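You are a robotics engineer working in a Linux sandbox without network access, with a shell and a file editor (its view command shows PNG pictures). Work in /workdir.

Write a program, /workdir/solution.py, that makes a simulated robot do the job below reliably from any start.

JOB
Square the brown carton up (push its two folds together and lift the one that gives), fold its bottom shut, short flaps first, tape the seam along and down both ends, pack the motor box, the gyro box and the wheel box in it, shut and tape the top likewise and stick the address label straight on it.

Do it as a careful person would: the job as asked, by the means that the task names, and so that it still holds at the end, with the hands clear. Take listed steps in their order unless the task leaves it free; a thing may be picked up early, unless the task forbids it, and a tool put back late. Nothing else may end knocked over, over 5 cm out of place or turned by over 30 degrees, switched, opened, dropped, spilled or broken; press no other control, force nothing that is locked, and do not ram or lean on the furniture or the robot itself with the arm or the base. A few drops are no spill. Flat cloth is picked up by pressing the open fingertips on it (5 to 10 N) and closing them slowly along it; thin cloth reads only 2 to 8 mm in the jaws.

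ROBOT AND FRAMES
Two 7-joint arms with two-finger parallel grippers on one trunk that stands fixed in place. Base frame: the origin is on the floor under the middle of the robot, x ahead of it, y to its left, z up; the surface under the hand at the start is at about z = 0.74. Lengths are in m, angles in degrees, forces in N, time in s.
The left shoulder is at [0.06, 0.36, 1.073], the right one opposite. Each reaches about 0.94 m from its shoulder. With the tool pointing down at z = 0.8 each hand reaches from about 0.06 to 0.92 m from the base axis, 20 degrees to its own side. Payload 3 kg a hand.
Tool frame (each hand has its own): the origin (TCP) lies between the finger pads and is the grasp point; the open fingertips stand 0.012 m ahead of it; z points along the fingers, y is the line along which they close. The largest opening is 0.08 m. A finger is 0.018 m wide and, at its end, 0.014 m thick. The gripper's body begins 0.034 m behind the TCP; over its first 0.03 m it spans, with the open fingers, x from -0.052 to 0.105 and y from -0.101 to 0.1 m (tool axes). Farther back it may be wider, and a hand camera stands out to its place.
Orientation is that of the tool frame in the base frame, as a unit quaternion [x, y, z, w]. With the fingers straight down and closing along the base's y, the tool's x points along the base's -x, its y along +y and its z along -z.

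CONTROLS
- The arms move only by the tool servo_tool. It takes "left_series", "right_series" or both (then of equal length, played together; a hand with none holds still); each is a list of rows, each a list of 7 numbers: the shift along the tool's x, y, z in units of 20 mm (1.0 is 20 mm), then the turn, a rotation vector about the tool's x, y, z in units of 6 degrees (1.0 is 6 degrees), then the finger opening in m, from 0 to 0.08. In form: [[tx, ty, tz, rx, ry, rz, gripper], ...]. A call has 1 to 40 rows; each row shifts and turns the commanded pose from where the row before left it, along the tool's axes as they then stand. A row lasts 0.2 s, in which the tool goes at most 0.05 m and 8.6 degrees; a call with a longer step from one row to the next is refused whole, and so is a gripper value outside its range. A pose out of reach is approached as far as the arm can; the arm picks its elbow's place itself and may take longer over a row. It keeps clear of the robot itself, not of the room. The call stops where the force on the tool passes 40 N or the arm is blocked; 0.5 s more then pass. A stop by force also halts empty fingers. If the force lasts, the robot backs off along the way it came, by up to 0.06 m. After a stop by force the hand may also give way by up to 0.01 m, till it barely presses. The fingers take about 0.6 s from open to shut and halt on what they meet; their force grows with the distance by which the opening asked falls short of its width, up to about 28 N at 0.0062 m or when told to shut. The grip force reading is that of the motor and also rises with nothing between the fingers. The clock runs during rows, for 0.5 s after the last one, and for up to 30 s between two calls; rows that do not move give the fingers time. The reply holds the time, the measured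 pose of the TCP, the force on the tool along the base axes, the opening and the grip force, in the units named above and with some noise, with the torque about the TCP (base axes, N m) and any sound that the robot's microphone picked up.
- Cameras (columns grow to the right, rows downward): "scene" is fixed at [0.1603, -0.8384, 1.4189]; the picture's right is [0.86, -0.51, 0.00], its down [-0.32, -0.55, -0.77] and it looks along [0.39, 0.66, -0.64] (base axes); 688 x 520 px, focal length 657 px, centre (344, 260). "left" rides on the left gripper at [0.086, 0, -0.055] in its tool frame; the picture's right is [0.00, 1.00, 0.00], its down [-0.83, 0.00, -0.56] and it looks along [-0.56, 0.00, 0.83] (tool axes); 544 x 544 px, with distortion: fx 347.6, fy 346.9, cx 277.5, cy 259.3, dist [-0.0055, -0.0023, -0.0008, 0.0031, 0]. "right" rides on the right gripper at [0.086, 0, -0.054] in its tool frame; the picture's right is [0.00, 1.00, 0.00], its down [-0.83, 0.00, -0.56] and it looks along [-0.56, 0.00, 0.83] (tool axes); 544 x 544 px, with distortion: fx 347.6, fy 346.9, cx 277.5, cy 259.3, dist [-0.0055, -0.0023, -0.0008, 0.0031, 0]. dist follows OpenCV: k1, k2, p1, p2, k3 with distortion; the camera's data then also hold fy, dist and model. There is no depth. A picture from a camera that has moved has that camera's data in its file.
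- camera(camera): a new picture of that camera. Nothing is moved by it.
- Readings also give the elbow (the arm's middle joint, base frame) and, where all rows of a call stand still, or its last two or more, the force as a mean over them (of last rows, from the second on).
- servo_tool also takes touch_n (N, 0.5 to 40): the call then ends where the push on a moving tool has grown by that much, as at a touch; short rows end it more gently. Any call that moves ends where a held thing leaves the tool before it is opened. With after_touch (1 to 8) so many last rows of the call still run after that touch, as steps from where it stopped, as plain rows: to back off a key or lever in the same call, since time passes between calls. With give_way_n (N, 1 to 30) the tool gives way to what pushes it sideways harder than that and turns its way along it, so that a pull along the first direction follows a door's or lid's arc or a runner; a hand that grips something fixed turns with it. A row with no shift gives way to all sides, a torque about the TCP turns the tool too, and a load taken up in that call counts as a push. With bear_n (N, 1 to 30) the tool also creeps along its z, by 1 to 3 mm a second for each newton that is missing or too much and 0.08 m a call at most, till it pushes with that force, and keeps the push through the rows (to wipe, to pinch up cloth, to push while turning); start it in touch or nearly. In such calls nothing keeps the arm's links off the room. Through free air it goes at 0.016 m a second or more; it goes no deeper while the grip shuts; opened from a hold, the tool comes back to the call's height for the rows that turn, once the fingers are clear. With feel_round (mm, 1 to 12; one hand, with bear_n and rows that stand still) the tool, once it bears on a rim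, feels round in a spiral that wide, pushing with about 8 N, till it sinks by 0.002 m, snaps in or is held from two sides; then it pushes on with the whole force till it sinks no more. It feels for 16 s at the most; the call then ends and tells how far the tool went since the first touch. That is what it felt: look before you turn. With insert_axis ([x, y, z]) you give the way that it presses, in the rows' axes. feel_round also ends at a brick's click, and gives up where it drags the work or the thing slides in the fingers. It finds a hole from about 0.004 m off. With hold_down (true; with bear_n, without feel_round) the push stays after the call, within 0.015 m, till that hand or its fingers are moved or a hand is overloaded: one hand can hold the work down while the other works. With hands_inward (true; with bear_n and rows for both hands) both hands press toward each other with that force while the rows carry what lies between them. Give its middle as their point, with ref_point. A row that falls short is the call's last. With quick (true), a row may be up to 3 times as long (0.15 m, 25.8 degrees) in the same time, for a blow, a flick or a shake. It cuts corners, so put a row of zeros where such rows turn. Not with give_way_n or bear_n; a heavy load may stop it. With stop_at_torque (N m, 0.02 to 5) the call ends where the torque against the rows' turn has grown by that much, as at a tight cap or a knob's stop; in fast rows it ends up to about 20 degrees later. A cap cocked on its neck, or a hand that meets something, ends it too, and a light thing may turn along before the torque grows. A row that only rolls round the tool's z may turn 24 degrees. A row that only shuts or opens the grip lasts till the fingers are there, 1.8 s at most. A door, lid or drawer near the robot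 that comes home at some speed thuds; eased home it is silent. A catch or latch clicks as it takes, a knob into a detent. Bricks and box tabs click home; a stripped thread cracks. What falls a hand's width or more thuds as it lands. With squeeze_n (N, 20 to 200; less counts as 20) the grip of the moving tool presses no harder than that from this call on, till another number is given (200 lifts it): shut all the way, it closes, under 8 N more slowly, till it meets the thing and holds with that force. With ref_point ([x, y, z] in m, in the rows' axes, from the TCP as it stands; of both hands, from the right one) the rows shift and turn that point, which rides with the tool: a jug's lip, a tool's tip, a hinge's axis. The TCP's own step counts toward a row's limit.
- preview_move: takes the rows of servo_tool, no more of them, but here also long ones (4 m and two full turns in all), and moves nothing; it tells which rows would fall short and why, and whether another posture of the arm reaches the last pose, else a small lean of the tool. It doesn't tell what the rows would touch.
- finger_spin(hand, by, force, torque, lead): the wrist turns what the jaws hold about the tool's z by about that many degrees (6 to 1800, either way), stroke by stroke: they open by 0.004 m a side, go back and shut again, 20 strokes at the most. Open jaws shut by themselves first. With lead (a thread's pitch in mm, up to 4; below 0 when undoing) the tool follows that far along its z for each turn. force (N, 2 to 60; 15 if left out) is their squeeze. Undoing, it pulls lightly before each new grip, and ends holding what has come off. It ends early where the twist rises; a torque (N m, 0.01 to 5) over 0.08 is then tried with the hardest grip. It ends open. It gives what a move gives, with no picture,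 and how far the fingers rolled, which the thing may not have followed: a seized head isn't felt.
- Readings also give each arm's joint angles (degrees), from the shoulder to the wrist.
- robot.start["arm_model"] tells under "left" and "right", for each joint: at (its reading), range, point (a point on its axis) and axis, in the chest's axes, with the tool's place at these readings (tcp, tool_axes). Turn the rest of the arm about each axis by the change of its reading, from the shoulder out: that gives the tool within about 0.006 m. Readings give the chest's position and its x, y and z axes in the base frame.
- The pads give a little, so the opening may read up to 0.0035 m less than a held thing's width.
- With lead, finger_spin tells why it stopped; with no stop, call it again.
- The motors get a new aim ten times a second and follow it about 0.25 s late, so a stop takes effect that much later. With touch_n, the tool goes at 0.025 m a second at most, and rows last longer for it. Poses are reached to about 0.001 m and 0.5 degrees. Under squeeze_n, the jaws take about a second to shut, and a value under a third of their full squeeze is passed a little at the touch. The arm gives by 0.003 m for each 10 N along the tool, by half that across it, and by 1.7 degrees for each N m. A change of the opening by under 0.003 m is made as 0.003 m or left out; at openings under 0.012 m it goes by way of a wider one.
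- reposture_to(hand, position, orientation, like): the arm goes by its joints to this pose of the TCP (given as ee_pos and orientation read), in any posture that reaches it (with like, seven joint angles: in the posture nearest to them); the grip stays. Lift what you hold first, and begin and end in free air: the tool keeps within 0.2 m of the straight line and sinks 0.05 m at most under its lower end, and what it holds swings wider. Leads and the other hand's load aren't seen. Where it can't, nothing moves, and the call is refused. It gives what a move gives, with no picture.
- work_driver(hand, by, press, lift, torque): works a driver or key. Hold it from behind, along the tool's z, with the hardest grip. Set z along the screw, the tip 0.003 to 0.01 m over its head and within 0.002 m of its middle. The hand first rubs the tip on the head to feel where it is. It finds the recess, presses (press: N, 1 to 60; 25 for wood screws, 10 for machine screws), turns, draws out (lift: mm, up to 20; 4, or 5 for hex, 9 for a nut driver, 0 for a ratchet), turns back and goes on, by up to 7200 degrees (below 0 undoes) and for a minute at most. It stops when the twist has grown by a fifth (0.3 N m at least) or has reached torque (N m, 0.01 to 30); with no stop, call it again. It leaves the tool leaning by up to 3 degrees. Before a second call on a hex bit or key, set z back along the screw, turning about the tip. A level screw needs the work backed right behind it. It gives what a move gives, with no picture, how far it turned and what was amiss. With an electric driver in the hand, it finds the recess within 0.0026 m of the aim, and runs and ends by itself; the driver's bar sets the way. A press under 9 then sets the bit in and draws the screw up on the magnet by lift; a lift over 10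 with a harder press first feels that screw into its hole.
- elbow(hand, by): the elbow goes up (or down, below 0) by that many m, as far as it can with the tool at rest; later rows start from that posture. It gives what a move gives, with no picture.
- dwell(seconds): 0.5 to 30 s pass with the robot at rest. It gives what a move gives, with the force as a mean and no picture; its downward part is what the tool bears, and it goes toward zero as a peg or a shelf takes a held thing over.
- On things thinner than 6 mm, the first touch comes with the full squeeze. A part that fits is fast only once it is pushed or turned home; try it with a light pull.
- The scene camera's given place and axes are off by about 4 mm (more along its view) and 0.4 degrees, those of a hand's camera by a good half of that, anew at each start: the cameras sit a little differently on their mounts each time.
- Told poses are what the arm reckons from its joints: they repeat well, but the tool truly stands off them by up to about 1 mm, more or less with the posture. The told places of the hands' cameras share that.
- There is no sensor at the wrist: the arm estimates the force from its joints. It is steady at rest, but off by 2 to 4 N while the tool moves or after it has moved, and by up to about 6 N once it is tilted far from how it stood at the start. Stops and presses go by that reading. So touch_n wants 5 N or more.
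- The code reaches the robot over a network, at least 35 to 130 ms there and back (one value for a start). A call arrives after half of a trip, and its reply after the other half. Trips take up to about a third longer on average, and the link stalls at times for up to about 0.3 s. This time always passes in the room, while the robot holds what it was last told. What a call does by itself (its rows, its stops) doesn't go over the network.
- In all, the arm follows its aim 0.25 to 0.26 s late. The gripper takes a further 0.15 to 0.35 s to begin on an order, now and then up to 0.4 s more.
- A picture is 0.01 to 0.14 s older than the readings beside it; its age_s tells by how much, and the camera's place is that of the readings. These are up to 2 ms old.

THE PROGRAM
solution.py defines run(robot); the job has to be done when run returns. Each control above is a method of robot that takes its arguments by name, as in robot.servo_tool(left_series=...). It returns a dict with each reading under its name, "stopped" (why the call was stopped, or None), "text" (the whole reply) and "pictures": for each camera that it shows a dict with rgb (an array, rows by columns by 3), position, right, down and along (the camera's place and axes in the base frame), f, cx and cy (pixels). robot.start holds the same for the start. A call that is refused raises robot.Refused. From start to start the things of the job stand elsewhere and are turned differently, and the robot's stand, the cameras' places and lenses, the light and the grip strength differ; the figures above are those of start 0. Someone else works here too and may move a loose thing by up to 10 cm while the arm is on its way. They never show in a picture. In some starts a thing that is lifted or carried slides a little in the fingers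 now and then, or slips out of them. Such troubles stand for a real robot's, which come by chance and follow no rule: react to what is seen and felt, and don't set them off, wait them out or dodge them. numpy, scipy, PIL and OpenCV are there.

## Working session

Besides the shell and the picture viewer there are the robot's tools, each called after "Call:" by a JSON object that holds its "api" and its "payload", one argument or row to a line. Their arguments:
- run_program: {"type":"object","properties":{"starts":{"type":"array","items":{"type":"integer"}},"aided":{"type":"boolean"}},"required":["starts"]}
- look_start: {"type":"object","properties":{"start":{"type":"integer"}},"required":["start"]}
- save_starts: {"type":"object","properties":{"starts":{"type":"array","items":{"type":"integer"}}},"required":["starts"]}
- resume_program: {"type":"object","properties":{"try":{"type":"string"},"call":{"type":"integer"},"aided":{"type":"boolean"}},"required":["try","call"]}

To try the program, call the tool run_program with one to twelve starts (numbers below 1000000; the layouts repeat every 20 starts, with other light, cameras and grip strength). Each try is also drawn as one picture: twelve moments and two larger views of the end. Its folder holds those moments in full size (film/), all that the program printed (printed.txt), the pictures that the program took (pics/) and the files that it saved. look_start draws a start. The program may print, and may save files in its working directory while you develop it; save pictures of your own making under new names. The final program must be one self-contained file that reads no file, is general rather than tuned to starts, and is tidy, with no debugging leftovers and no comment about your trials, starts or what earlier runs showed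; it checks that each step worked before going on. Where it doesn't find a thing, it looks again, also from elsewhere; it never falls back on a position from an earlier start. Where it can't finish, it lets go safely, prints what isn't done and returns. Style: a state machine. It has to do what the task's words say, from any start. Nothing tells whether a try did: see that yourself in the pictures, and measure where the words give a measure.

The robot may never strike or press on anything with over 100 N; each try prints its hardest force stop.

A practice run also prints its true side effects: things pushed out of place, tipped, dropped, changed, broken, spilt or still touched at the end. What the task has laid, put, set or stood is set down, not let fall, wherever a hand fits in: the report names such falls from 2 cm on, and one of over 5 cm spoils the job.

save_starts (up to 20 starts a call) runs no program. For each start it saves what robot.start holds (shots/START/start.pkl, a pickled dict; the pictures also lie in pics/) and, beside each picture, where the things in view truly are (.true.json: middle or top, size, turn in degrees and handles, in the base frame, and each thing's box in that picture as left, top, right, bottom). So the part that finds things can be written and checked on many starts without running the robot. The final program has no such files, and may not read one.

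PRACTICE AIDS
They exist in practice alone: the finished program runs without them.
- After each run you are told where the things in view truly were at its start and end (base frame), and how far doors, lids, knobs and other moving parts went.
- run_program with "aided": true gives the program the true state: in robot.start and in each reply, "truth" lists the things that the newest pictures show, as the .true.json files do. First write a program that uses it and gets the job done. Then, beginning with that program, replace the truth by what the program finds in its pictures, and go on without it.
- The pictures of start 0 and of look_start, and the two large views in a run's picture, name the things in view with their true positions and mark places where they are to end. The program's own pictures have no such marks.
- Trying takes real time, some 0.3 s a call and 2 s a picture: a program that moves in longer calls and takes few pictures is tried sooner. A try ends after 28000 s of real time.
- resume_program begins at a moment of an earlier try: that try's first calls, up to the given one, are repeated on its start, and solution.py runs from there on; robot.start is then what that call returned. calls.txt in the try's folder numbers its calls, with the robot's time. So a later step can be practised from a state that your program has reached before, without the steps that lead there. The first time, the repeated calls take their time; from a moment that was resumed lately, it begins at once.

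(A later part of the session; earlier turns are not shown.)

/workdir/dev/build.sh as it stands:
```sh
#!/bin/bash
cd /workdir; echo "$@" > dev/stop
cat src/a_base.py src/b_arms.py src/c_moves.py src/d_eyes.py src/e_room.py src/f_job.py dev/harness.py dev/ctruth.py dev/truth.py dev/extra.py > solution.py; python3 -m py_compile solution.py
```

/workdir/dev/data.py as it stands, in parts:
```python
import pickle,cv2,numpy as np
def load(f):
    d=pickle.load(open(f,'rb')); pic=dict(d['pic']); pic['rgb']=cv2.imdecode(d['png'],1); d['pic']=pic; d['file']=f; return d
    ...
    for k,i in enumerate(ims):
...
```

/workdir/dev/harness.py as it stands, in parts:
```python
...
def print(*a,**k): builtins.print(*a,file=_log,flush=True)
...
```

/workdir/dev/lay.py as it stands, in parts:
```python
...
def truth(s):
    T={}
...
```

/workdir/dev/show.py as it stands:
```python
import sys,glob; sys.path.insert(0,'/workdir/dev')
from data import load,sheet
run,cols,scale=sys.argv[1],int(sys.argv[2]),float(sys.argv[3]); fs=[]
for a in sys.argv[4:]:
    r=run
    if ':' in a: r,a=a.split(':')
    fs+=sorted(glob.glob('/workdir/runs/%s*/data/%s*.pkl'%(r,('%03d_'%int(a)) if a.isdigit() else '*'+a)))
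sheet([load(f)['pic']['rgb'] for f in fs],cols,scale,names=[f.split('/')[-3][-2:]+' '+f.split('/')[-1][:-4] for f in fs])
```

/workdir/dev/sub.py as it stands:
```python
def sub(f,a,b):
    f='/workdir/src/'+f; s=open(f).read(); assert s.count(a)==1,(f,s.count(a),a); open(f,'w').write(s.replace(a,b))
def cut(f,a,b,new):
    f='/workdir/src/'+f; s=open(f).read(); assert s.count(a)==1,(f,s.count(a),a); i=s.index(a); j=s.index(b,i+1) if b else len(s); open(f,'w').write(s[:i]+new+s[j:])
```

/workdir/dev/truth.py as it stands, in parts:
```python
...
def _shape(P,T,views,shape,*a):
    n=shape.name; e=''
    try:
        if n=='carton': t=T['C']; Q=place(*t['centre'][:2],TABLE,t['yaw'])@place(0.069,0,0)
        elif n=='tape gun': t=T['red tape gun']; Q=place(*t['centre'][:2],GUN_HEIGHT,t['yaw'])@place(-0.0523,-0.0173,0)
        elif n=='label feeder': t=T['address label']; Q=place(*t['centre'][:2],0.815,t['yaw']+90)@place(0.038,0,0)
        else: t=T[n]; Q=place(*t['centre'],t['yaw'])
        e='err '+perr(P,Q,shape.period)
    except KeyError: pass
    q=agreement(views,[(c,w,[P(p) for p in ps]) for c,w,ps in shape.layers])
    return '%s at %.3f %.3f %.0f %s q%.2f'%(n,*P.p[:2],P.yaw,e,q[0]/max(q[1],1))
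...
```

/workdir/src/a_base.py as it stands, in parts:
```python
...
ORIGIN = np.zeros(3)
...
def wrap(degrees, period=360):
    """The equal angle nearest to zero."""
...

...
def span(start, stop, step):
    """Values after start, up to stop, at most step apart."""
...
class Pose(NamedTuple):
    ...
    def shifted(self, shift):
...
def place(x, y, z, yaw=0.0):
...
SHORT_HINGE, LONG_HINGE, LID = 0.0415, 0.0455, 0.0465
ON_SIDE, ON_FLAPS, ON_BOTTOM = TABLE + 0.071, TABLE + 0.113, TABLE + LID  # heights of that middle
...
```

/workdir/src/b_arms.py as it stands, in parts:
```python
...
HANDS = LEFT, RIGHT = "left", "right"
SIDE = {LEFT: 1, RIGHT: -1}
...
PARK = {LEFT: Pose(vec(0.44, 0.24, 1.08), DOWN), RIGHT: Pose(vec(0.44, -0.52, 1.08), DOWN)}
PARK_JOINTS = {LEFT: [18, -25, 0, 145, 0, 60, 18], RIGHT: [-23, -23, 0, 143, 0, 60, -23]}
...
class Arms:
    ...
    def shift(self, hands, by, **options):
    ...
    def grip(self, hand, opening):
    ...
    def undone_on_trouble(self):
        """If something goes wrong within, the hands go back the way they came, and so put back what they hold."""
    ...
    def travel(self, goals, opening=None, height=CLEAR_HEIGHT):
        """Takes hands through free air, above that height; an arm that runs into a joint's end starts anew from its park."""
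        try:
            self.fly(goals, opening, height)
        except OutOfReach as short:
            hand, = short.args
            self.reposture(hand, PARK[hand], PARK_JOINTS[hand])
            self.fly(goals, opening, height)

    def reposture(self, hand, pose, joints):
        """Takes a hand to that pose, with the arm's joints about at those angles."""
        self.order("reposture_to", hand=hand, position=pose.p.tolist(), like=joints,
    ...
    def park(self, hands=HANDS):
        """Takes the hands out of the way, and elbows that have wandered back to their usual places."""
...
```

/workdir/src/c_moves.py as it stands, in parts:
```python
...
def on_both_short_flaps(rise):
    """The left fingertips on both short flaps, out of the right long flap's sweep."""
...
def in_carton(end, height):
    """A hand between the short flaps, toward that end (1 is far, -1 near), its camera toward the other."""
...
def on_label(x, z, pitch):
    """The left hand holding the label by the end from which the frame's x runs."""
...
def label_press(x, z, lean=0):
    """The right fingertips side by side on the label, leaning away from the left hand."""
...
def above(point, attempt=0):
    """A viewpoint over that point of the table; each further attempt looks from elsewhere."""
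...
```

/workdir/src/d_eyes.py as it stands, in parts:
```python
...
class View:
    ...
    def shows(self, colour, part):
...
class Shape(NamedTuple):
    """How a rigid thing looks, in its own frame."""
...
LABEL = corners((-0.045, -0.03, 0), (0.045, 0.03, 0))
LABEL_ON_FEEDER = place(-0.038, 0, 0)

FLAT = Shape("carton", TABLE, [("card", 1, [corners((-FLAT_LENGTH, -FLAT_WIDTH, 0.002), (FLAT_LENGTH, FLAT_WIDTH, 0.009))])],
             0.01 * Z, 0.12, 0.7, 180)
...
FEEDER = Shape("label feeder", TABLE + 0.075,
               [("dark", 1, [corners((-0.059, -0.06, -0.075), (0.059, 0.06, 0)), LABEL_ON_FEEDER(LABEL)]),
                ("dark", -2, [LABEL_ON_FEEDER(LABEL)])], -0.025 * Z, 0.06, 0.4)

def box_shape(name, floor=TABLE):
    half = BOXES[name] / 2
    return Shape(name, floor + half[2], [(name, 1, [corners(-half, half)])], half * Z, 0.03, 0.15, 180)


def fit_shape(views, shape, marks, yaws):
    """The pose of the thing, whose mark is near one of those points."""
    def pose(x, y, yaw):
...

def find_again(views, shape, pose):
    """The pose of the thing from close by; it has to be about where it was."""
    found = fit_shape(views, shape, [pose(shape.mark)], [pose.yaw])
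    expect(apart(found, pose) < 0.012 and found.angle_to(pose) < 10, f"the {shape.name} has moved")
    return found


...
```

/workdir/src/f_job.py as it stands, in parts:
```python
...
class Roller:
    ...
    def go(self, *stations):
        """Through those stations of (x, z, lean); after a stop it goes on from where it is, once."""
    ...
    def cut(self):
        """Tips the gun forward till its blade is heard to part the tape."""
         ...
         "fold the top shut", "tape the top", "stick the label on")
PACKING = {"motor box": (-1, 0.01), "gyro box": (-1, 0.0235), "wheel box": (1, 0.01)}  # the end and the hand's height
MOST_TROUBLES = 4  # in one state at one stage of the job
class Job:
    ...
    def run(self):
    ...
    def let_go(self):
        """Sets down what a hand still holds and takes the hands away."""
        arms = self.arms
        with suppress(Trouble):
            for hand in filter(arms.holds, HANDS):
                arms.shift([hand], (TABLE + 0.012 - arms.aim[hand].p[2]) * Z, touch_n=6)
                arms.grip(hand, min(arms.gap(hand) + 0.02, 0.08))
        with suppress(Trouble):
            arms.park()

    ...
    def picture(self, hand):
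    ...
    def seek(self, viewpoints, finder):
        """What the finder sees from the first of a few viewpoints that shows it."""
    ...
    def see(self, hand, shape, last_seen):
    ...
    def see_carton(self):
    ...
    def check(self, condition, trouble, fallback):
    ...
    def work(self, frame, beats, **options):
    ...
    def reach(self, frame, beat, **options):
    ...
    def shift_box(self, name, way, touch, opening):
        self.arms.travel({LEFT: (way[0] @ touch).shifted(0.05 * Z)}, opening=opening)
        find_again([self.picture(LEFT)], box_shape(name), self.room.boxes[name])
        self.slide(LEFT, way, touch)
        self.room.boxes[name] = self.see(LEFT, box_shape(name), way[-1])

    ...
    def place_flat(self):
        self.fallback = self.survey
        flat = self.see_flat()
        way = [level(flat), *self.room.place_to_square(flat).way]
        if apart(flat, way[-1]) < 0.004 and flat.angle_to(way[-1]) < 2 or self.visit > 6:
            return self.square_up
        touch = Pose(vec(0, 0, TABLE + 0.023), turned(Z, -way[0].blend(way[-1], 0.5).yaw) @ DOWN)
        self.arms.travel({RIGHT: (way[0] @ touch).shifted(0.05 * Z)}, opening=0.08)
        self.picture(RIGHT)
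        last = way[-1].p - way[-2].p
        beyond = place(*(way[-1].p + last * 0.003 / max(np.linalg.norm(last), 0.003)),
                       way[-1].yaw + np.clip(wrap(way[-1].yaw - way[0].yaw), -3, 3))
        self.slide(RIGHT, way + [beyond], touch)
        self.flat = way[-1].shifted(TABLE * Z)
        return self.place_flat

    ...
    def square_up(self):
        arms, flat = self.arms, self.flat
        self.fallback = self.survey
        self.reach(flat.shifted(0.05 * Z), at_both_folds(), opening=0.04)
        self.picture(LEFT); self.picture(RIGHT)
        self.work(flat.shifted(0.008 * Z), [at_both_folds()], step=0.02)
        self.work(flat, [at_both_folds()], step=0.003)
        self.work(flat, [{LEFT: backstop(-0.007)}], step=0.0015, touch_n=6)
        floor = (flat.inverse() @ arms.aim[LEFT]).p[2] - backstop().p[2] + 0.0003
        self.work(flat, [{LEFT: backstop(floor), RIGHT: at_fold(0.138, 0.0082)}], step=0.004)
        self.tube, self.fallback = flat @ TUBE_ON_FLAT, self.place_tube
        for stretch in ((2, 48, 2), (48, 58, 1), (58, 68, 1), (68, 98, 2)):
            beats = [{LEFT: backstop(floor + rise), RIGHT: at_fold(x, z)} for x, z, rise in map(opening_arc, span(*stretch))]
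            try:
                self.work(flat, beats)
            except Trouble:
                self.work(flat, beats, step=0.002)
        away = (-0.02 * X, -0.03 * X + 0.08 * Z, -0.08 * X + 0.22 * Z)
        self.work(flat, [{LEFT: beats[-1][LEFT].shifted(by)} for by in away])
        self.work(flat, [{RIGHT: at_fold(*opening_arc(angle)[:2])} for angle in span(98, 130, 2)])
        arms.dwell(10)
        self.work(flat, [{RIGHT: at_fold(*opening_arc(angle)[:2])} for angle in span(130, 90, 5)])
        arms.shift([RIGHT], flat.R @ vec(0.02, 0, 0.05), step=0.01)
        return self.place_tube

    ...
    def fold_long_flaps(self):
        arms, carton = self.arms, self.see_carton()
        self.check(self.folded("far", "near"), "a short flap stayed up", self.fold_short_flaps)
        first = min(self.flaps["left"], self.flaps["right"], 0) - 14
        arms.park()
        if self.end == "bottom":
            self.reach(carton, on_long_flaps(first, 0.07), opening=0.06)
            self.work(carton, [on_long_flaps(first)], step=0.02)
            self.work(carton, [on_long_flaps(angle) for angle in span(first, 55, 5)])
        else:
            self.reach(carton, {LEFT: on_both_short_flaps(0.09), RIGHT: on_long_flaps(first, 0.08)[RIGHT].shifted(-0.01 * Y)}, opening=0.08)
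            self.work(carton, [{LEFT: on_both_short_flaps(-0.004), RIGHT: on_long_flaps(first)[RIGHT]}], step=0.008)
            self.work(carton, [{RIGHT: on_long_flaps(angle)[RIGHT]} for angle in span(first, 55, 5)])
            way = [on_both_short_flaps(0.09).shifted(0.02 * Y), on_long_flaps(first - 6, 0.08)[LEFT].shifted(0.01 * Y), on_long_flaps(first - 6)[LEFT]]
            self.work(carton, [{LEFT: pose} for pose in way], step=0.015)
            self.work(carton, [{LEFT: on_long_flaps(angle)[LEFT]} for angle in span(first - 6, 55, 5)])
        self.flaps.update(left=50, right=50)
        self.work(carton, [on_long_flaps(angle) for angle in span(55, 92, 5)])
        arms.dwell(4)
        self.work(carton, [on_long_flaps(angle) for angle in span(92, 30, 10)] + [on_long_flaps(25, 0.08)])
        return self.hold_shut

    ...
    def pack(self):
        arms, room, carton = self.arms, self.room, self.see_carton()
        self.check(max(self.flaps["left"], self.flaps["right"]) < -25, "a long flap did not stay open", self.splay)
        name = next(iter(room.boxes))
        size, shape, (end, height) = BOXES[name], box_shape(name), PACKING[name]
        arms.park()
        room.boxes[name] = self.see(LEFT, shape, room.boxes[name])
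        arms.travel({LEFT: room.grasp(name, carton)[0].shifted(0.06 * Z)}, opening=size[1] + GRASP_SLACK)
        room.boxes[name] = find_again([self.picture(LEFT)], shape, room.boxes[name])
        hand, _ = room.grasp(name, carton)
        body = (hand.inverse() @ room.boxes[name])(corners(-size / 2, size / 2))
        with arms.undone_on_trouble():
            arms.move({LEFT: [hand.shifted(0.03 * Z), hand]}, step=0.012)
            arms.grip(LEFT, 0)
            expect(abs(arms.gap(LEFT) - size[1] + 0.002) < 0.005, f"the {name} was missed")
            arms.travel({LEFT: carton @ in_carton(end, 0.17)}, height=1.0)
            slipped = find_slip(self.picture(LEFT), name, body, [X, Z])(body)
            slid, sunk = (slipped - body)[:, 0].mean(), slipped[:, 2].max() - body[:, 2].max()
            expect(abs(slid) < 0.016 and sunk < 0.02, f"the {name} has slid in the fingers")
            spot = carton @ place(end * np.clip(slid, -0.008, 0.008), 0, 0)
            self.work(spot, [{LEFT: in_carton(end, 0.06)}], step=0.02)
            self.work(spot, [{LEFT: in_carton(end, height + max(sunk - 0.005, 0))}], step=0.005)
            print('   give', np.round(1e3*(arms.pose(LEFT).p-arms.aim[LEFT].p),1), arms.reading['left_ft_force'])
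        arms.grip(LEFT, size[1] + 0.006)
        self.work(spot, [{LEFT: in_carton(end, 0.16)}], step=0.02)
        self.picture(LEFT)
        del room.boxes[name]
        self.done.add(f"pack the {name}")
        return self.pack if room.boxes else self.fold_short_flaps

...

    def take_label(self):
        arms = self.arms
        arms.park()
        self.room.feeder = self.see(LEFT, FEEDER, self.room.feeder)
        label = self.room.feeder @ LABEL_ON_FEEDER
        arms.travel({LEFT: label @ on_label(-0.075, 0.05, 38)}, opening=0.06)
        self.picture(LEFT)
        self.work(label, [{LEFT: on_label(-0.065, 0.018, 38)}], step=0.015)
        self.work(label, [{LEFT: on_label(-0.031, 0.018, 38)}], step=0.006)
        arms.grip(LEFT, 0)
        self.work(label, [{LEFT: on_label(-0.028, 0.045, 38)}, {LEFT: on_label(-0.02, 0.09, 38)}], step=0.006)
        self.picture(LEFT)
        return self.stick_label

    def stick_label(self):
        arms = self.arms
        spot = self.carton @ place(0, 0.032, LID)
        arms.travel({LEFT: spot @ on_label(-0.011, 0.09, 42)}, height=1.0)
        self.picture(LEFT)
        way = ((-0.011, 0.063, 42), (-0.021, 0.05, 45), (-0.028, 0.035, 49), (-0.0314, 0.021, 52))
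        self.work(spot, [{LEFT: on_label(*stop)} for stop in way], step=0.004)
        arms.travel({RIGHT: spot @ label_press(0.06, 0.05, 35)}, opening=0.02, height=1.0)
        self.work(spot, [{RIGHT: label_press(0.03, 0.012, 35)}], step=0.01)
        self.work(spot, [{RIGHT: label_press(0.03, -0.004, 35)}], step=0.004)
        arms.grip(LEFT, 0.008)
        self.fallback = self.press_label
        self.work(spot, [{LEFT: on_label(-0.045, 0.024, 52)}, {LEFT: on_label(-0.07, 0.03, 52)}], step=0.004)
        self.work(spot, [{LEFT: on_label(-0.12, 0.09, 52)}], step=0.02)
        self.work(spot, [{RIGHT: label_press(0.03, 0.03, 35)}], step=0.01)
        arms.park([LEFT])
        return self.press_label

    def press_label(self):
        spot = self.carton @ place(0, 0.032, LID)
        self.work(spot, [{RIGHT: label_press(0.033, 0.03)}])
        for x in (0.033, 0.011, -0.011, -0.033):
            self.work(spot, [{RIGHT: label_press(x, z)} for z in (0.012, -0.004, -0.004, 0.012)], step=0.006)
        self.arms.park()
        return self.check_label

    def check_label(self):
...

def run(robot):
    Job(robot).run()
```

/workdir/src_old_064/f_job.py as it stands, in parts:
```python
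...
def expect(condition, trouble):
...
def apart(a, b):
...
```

View /workdir/tmp/m.png

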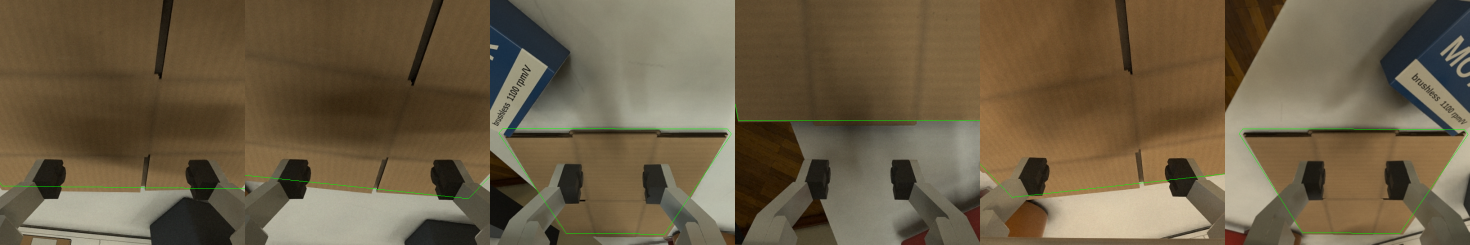

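```bash
cd /workdir; cat > tmp/ed.py <<'E'
exec(open('/workdir/dev/sub.py').read())
sub('d_eyes.py','''def find_again(views, shape, pose):''','''def find_again(views, shape, pose, within=0.012):''')
sub('d_eyes.py','''apart(found, pose) < 0.012 and''','''apart(found, pose) < within and''')
sub('d_eyes.py','''

def box_shape(''','''STUCK_LABEL = Shape("label", ON_BOTTOM + LID, [("white", 2, [LABEL]), ("white", -1, [LABEL + 0.007 * np.sign(LABEL)])],
                    ORIGIN, 0.03, 0.3, 180)


def box_shape(''')
sub('d_eyes.py','''LABEL_ON_FEEDER = place(-0.038, 0, 0)
''','''LABEL_ON_FEEDER, LABEL_ON_CARTON = place(-0.038, 0, 0), place(0, 0.032, LID)
''')
sub('f_job.py','''        self.picture(RIGHT)
        last = way''','''        find_again([self.picture(RIGHT)], FLAT, flat, 0.025)
        last = way''')
sub('f_job.py','''        self.picture(LEFT); self.picture(RIGHT)
''','''        find_again([self.picture(hand) for hand in HANDS], FLAT, flat)
''')
sub('f_job.py','on_both_short_flaps(0.09).shifted(0.02 * Y)','on_both_short_flaps(0.08).shifted(0.07 * Y)')
sub('f_job.py','''{"motor box": (-1, 0.01), "gyro box": (-1, 0.0235), "wheel box": (1, 0.01)}''','''{"motor box": (-1, 0.005), "gyro box": (-1, 0.0225), "wheel box": (1, 0.0)}''')
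sub('b_arms.py','''        """Takes hands through free air, above that height; an arm that runs into a joint's end starts anew from its park."""''','''        """Takes hands through free air, above that height; an arm that falls short draws back and starts anew."""''')
sub('b_arms.py','''            hand, = short.args
            self.reposture(hand, PARK[hand], PARK_JOINTS[hand])
''','''            hand, = short.args
            if "other arm" in self.reading["text"]:
                self.shift([hand], 0.1 * SIDE[hand] * Y)
            else:
                self.reposture(hand, PARK[hand], PARK_JOINTS[hand])
''')
cut('f_job.py','''    def take_label(self):''','''def run(robot)''','''    def take_label(self):
        arms, room = self.arms, self.room
        arms.park()
        room.feeder = self.see(LEFT, FEEDER, room.feeder)
        arms.travel({LEFT: room.feeder @ LABEL_ON_FEEDER @ on_label(-0.075, 0.05, 38)}, opening=0.06)
        find_again([self.picture(LEFT)], FEEDER, room.feeder)
        label = room.feeder @ LABEL_ON_FEEDER
        with arms.undone_on_trouble():
            self.work(label, [{LEFT: on_label(-0.065, 0.018, 38)}], step=0.015)
            self.work(label, [{LEFT: on_label(-0.031, 0.018, 38)}], step=0.006)
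        arms.grip(LEFT, 0)
        self.work(label, [{LEFT: on_label(-0.028, 0.045, 38)}, {LEFT: on_label(-0.02, 0.09, 38)}], step=0.006)
        expect(not self.picture(LEFT).shows("white", label(LABEL / 2 + 0.015 * X)), "the label stayed on the feeder")
        return self.stick_label

    def stick_label(self):
        """Lays the label's free end on the lid and holds it there with the right hand while the left lets go."""
        arms = self.arms
        arms.travel({RIGHT: PARK[RIGHT], LEFT: self.carton @ LABEL_ON_CARTON @ on_label(-0.011, 0.09, 42)}, height=1.0)
        spot = self.carton @ LABEL_ON_CARTON
        way = ((-0.011, 0.063, 42), (-0.021, 0.05, 45), (-0.028, 0.035, 49), (-0.0314, 0.021, 52))
        self.work(spot, [{LEFT: on_label(*stop)} for stop in way], step=0.004)
        self.fallback = self.release_label
        return self.release_label

    def release_label(self):
        arms, spot = self.arms, self.carton @ LABEL_ON_CARTON
        arms.travel({RIGHT: spot @ label_press(0.06, 0.05, 35)}, opening=0.02, height=1.0)
        self.work(spot, [{RIGHT: label_press(0.03, 0.012, 35)}], step=0.01)
        self.work(spot, [{RIGHT: label_press(0.03, -0.004, 35)}], step=0.004)
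        arms.grip(LEFT, 0.008)
        self.fallback = self.press_label
        self.work(spot, [{LEFT: on_label(-0.045, 0.024, 52)}, {LEFT: on_label(-0.07, 0.03, 52)}], step=0.004)
        self.work(spot, [{LEFT: on_label(-0.085, 0.05, 52).shifted(0.05 * Y)}, {LEFT: on_label(-0.085, 0.1, 52).shifted(0.17 * Y)}], step=0.02)
        self.work(spot, [{RIGHT: label_press(0.03, 0.03, 35)}], step=0.01)
        return self.press_label

    def press_label(self):
        spot = self.carton @ LABEL_ON_CARTON
        self.arms.park([LEFT])
        self.reach(spot, {RIGHT: label_press(0.033, 0.03)}, opening=0.02, height=0)
        for x in (0.033, 0.011, -0.011, -0.033):
            self.work(spot, [{RIGHT: label_press(x, z)} for z in (0.012, -0.004, -0.004, 0.012)], step=0.006)
        self.arms.park()
        return self.check_label

    def check_label(self):
        spot = self.see_carton() @ LABEL_ON_CARTON
        self.arms.park([LEFT])
        self.fallback = self.take_label
        label = self.seek(lambda attempt: {RIGHT: above(spot.p, attempt)},
                          lambda views: fit_shape(views, STUCK_LABEL, [spot.p], spot.yaw + span(-90, 90, 6)))
        self.check(abs(wrap(label.yaw - spot.yaw, 180)) < 8, "the label is crooked", None)
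        self.done.add("stick the label on")
        return None


''')
sub('f_job.py','''        arms = self.arms
        arms.travel({RIGHT: PARK[RIGHT], LEFT: self.carton @ LABEL_ON_CARTON @ on_label(-0.011, 0.09, 42)}, height=1.0)
        spot = self.carton @ LABEL_ON_CARTON
''','''        spot = self.carton @ LABEL_ON_CARTON
        self.reach(spot, {LEFT: on_label(-0.011, 0.09, 42)}, height=1.0)
''')
sub('f_job.py','''        """Lays the label's free end on the lid and holds it there with the right hand while the left lets go."""
''','''        """Lays the label's free end on the lid."""
''')
sub('f_job.py','''        self.fallback = self.release_label
        return self.release_label

    def release_label(self):
''','''        return self.release_label

    def release_label(self):
        """Holds the label's free end down with the right hand while the left lets go."""
''')
sub('f_job.py','''        self.picture(LEFT)
        del room.boxes[name]
''','''        box = (carton @ in_carton(end, height + 0.004))(body)
        expect(self.picture(LEFT).shows(name, box), f"the {name} is not in the carton")
        del room.boxes[name]
''')
sub('f_job.py','''            print('   give', np.round(1e3*(arms.pose(LEFT).p-arms.aim[LEFT].p),1), arms.reading['left_ft_force'])
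''','')
s=open('/workdir/dev/truth.py').read().replace("        else: t=T[n];","        elif n=='label': t=T['address label']; Q=place(*t['centre'][:2],0.833,t['yaw']+90)\n        else: t=T[n];")
open('/workdir/dev/truth.py','w').write(s)
E
python3 tmp/ed.py; dev/build.sh trouble
```

```text
(no output)
```

Call:
{"api": "resume_program", "payload": {
  "try": "076_start43",
  "call": 328,
  "aided": true
}}

```text
start 43: the program ran to its end; ended at 941 s after 131 calls; force stops 0; side effects: none; picture: runs/077_start43/film.png
truly, at the start (base frame, m): brown carton middle [0.412, -0.197, 0.742], turned -111.0 degrees; motor box middle [0.349, -0.014, 0.758], turned 5.0 degrees; brown carton inside top [0.376, -0.184, 0.811], turned -111.0 degrees; gyro box middle [0.351, 0.104, 0.753], turned -38.0 degrees; wheel box middle [0.46, 0.069, 0.755], turned 69.0 degrees; address label middle [0.558, -0.007, 0.815], turned -116.0 degrees; brown carton back top flap middle [0.438, -0.351, 0.75], turned to 0.0 degrees (shut 90.0, open 0.0); brown carton back wall middle [0.364, -0.323, 0.75], turned to 178.0 degrees (shut 90.0, open 0.0); brown carton front top flap middle [0.486, -0.225, 0.742], turned to 0.0 degrees (shut 90.0, open 0.0); brown carton left top flap middle [0.492, -0.198, 0.748], turned to 0.0 degrees (shut 90.0, open 0.0); label feeder middle [0.592, -0.023, 0.777], turned -116.0 degrees; red tape gun middle [0.437, -0.499, 0.769], turned -7.0 degrees; brown carton left wall middle [0.422, -0.171, 0.748], turned to 2.0 degrees (shut 90.0, open 0.0); brown carton back bottom flap middle [0.29, -0.295, 0.75], turned to 0.0 degrees (shut 90.0, open 0.0); brown carton right bottom flap middle [0.284, -0.323, 0.744], turned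 to -0.0 degrees (shut 90.0, open 0.0); brown carton front bottom flap middle [0.338, -0.169, 0.742], turned to 0.0 degrees (shut 90.0, open 0.0)
truly, at the end (base frame, m): brown carton middle [0.477, -0.204, 0.786], turned 16.0 degrees; address label middle [0.477, -0.242, 0.833], turned -74.0 degrees; red tape gun middle [0.438, -0.498, 0.769], turned -7.0 degrees; brown carton back top flap middle [0.508, -0.304, 0.831], turned to 89.9 degrees (shut 90.0, open 0.0); brown carton left top flap middle [0.437, -0.287, 0.827], turned to 89.9 degrees (shut 90.0, open 0.0); new propeller middle [0.449, -0.66, 0.765], turned 0.0 degrees; brown carton back wall middle [0.518, -0.337, 0.786], turned to 91.8 degrees (shut 90.0, open 0.0); brown carton left wall middle [0.404, -0.297, 0.786], turned to 88.2 degrees (shut 90.0, open 0.0); brown carton front top flap middle [0.486, -0.238, 0.831], turned to 90.2 degrees (shut 90.0, open 0.0); brown carton right top flap middle [0.558, -0.255, 0.827], turned to 89.9 degrees (shut 90.0, open 0.0); thick washer middle [0.354, -0.752, 0.751], turned 90.0 degrees; brown carton right wall middle [0.591, -0.245, 0.786], turned to 88.2 degrees (shut 90.0, open 0.0); knurled nut middle [0.354, -0.804, 0.753], turned 90.0 degrees
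truly, parts that move: brown carton back top flap turns from 90 (shut) to 0 (open) degrees: 0 at the start, -84.9 to 90.4 on the way, 89.9 at the end; brown carton back wall turns from 90 (shut) to 0 (open) degrees: 178 at the start, 49.5 to 178 on the way, 91.8 at the end; brown carton front top flap turns from 90 (shut) to 0 (open) degrees: 0 at the start, -84.7 to 90.4 on the way, 90.2 at the end; brown carton left top flap turns from 90 (shut) to 0 (open) degrees: 0 at the start, 0 to 99.3 on the way, 89.9 at the end; brown carton left wall turns from 90 (shut) to 0 (open) degrees: 2 at the start, 2 to 130.5 on the way, 88.2 at the end; brown carton back bottom flap turns from 90 (shut) to 0 (open) degrees: 0 at the start, -1.5 to 90.6 on the way, 90 at the end; brown carton right bottom flap turns from 90 (shut) to 0 (open) degrees: -0 at the start, -0 to 154.6 on the way, 89.7 at the end; brown carton front bottom flap turns from 90 (shut) to 0 (open) degrees: 0 at the start, -1.2 to 90.6 on the way, 90 at the end
```

```bash
cd /workdir; cut -c1-200 runs/077_start43/log.txt | grep -v 'SOUND.*snap'; python3 dev/show.py 077_start43 3 0.9 check_label_left check_label_right
```

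```text
resumed /workdir/runs/076_start43/ck_328_fold_long_flaps.pkl
   333 carton at 0.506 -0.263 14 flaps 60 60 -47 -51 (60 58 -48 -48) err   2.3   3.2   0.5 sh 87.1 q0.79
== hold_shut call 344 t=705
   349 carton at 0.500 -0.267 16 flaps 70 76 54 50 (88 88 50 50) err   2.2   1.7   1.4 sh 88.3 q0.91
   356 carton at 0.497 -0.266 15 flaps 90 90 90 90 (90 90 90 90) err  -0.2   3.4  -0.2 sh 88.3 q0.92
== take_gun call 357 t=734
   360 tape gun at 0.385 -0.509 -7  q0.95
   363 tape gun at 0.385 -0.509 -7 err   1.2   0.6   0.1 q0.91
== tape call 367 t=750
   roller skew 0 shift 5.7 slid 0.0 gap 22.2
== put_gun_back call 393 t=804
   in hand red [-0.   0.2 -1.2] 2.0 q0.81 
== check_tape call 404 t=828
   409 carton at 0.500 -0.268 16 flaps 90 90 90 90 (90 90 90 90) err   1.9   1.7   1.1 sh 88.3 q0.96
   414 taped True
== take_label call 415 t=841
   419 label feeder at 0.590 -0.023 -26 err  -1.9  -0.2   0.0 q0.85
   422 label feeder at 0.593 -0.020 -25 err  -0.7   3.7   0.6 q0.84
== stick_label call 429 t=865
== release_label call 432 t=874
== press_label call 440 t=895
== check_label call 449 t=921
   454 carton at 0.499 -0.268 16 flaps 90 90 90 90 (90 90 90 90) err   1.7   1.7   0.3 sh 88.2 q0.70
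   458 label at 0.476 -0.241 16 err  -0.2   1.1  -0.0 q0.66
end 459 940.8 not done: []
```

View /workdir/tmp/m.png

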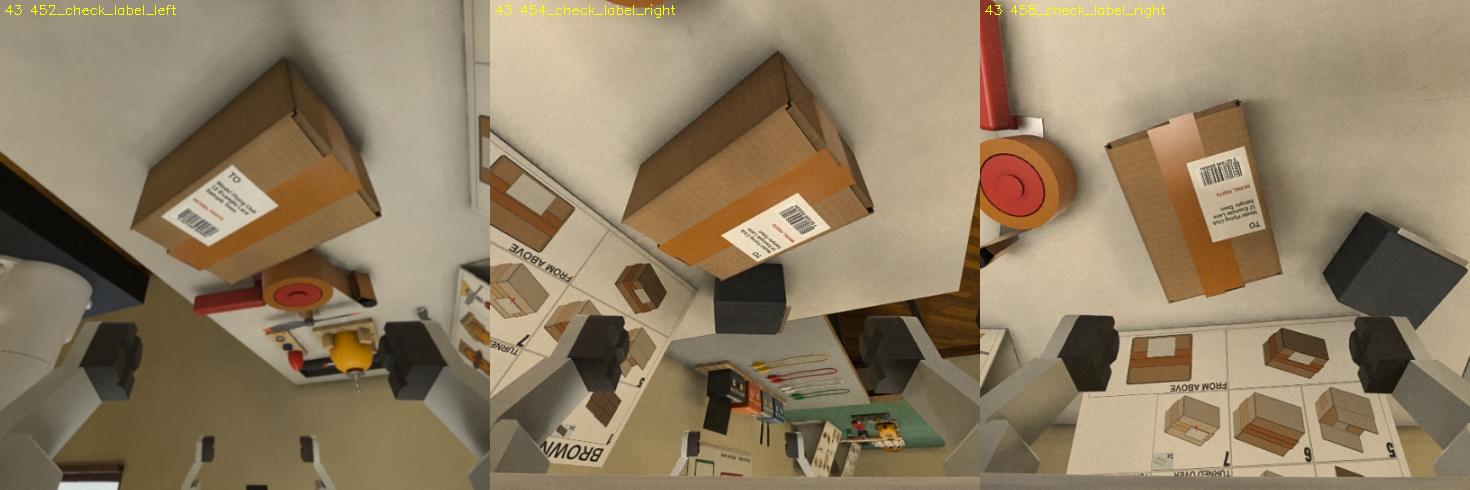

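```bash
cd /workdir; cat > dev/brief.py <<'E'
import sys,glob,re
for d in sorted(glob.glob('/workdir/runs/%s*'%sys.argv[1])):
    print('####',d.split('/')[-1]); state=''
    try: L=open(d+'/log.txt').read().split('\n')
    except OSError: continue
    for l in L:
        if l.startswith('=='): state=l[3:]; continue
        m=re.search(r'err +(\S+) +(\S+) +(\S+)',l)
        if m:
            if max(abs(float(m[1])),abs(float(m[2])))<6 and abs(float(m[3]))<3: continue
        elif re.match(r' +\d+ (tape gun|carton|tube|label|\w+ box).* at ',l) or 'taped True' in l or re.match(r' +[lr] \[',l) or not l: continue
        if re.search(r"SOUND.*\['(rip, )*snap(, rip)*'\]",l): continue
        m=re.search(r'roller skew (\S+) shift (\S+) slid (\S+)',l)
        if m and abs(float(m[2])-4)<7 and abs(float(m[3]))<6: continue
        m=re.search(r'in hand \w+ box \[ *(\S+) +\S+ +(\S+) *\] (\S+)',l)
        if m and abs(float(m[1]))<4.5 and float(m[3])<5: continue
        m=re.search(r'in hand red .*\] (\S+)',l)
        if m and float(m[1])<2.6: continue
        if state: print(' ['+state+']'); state=''
        print(l[:int(sys.argv[2]) if len(sys.argv)>2 else 170])
E
dev/build.sh
```

```text
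(no output)
```

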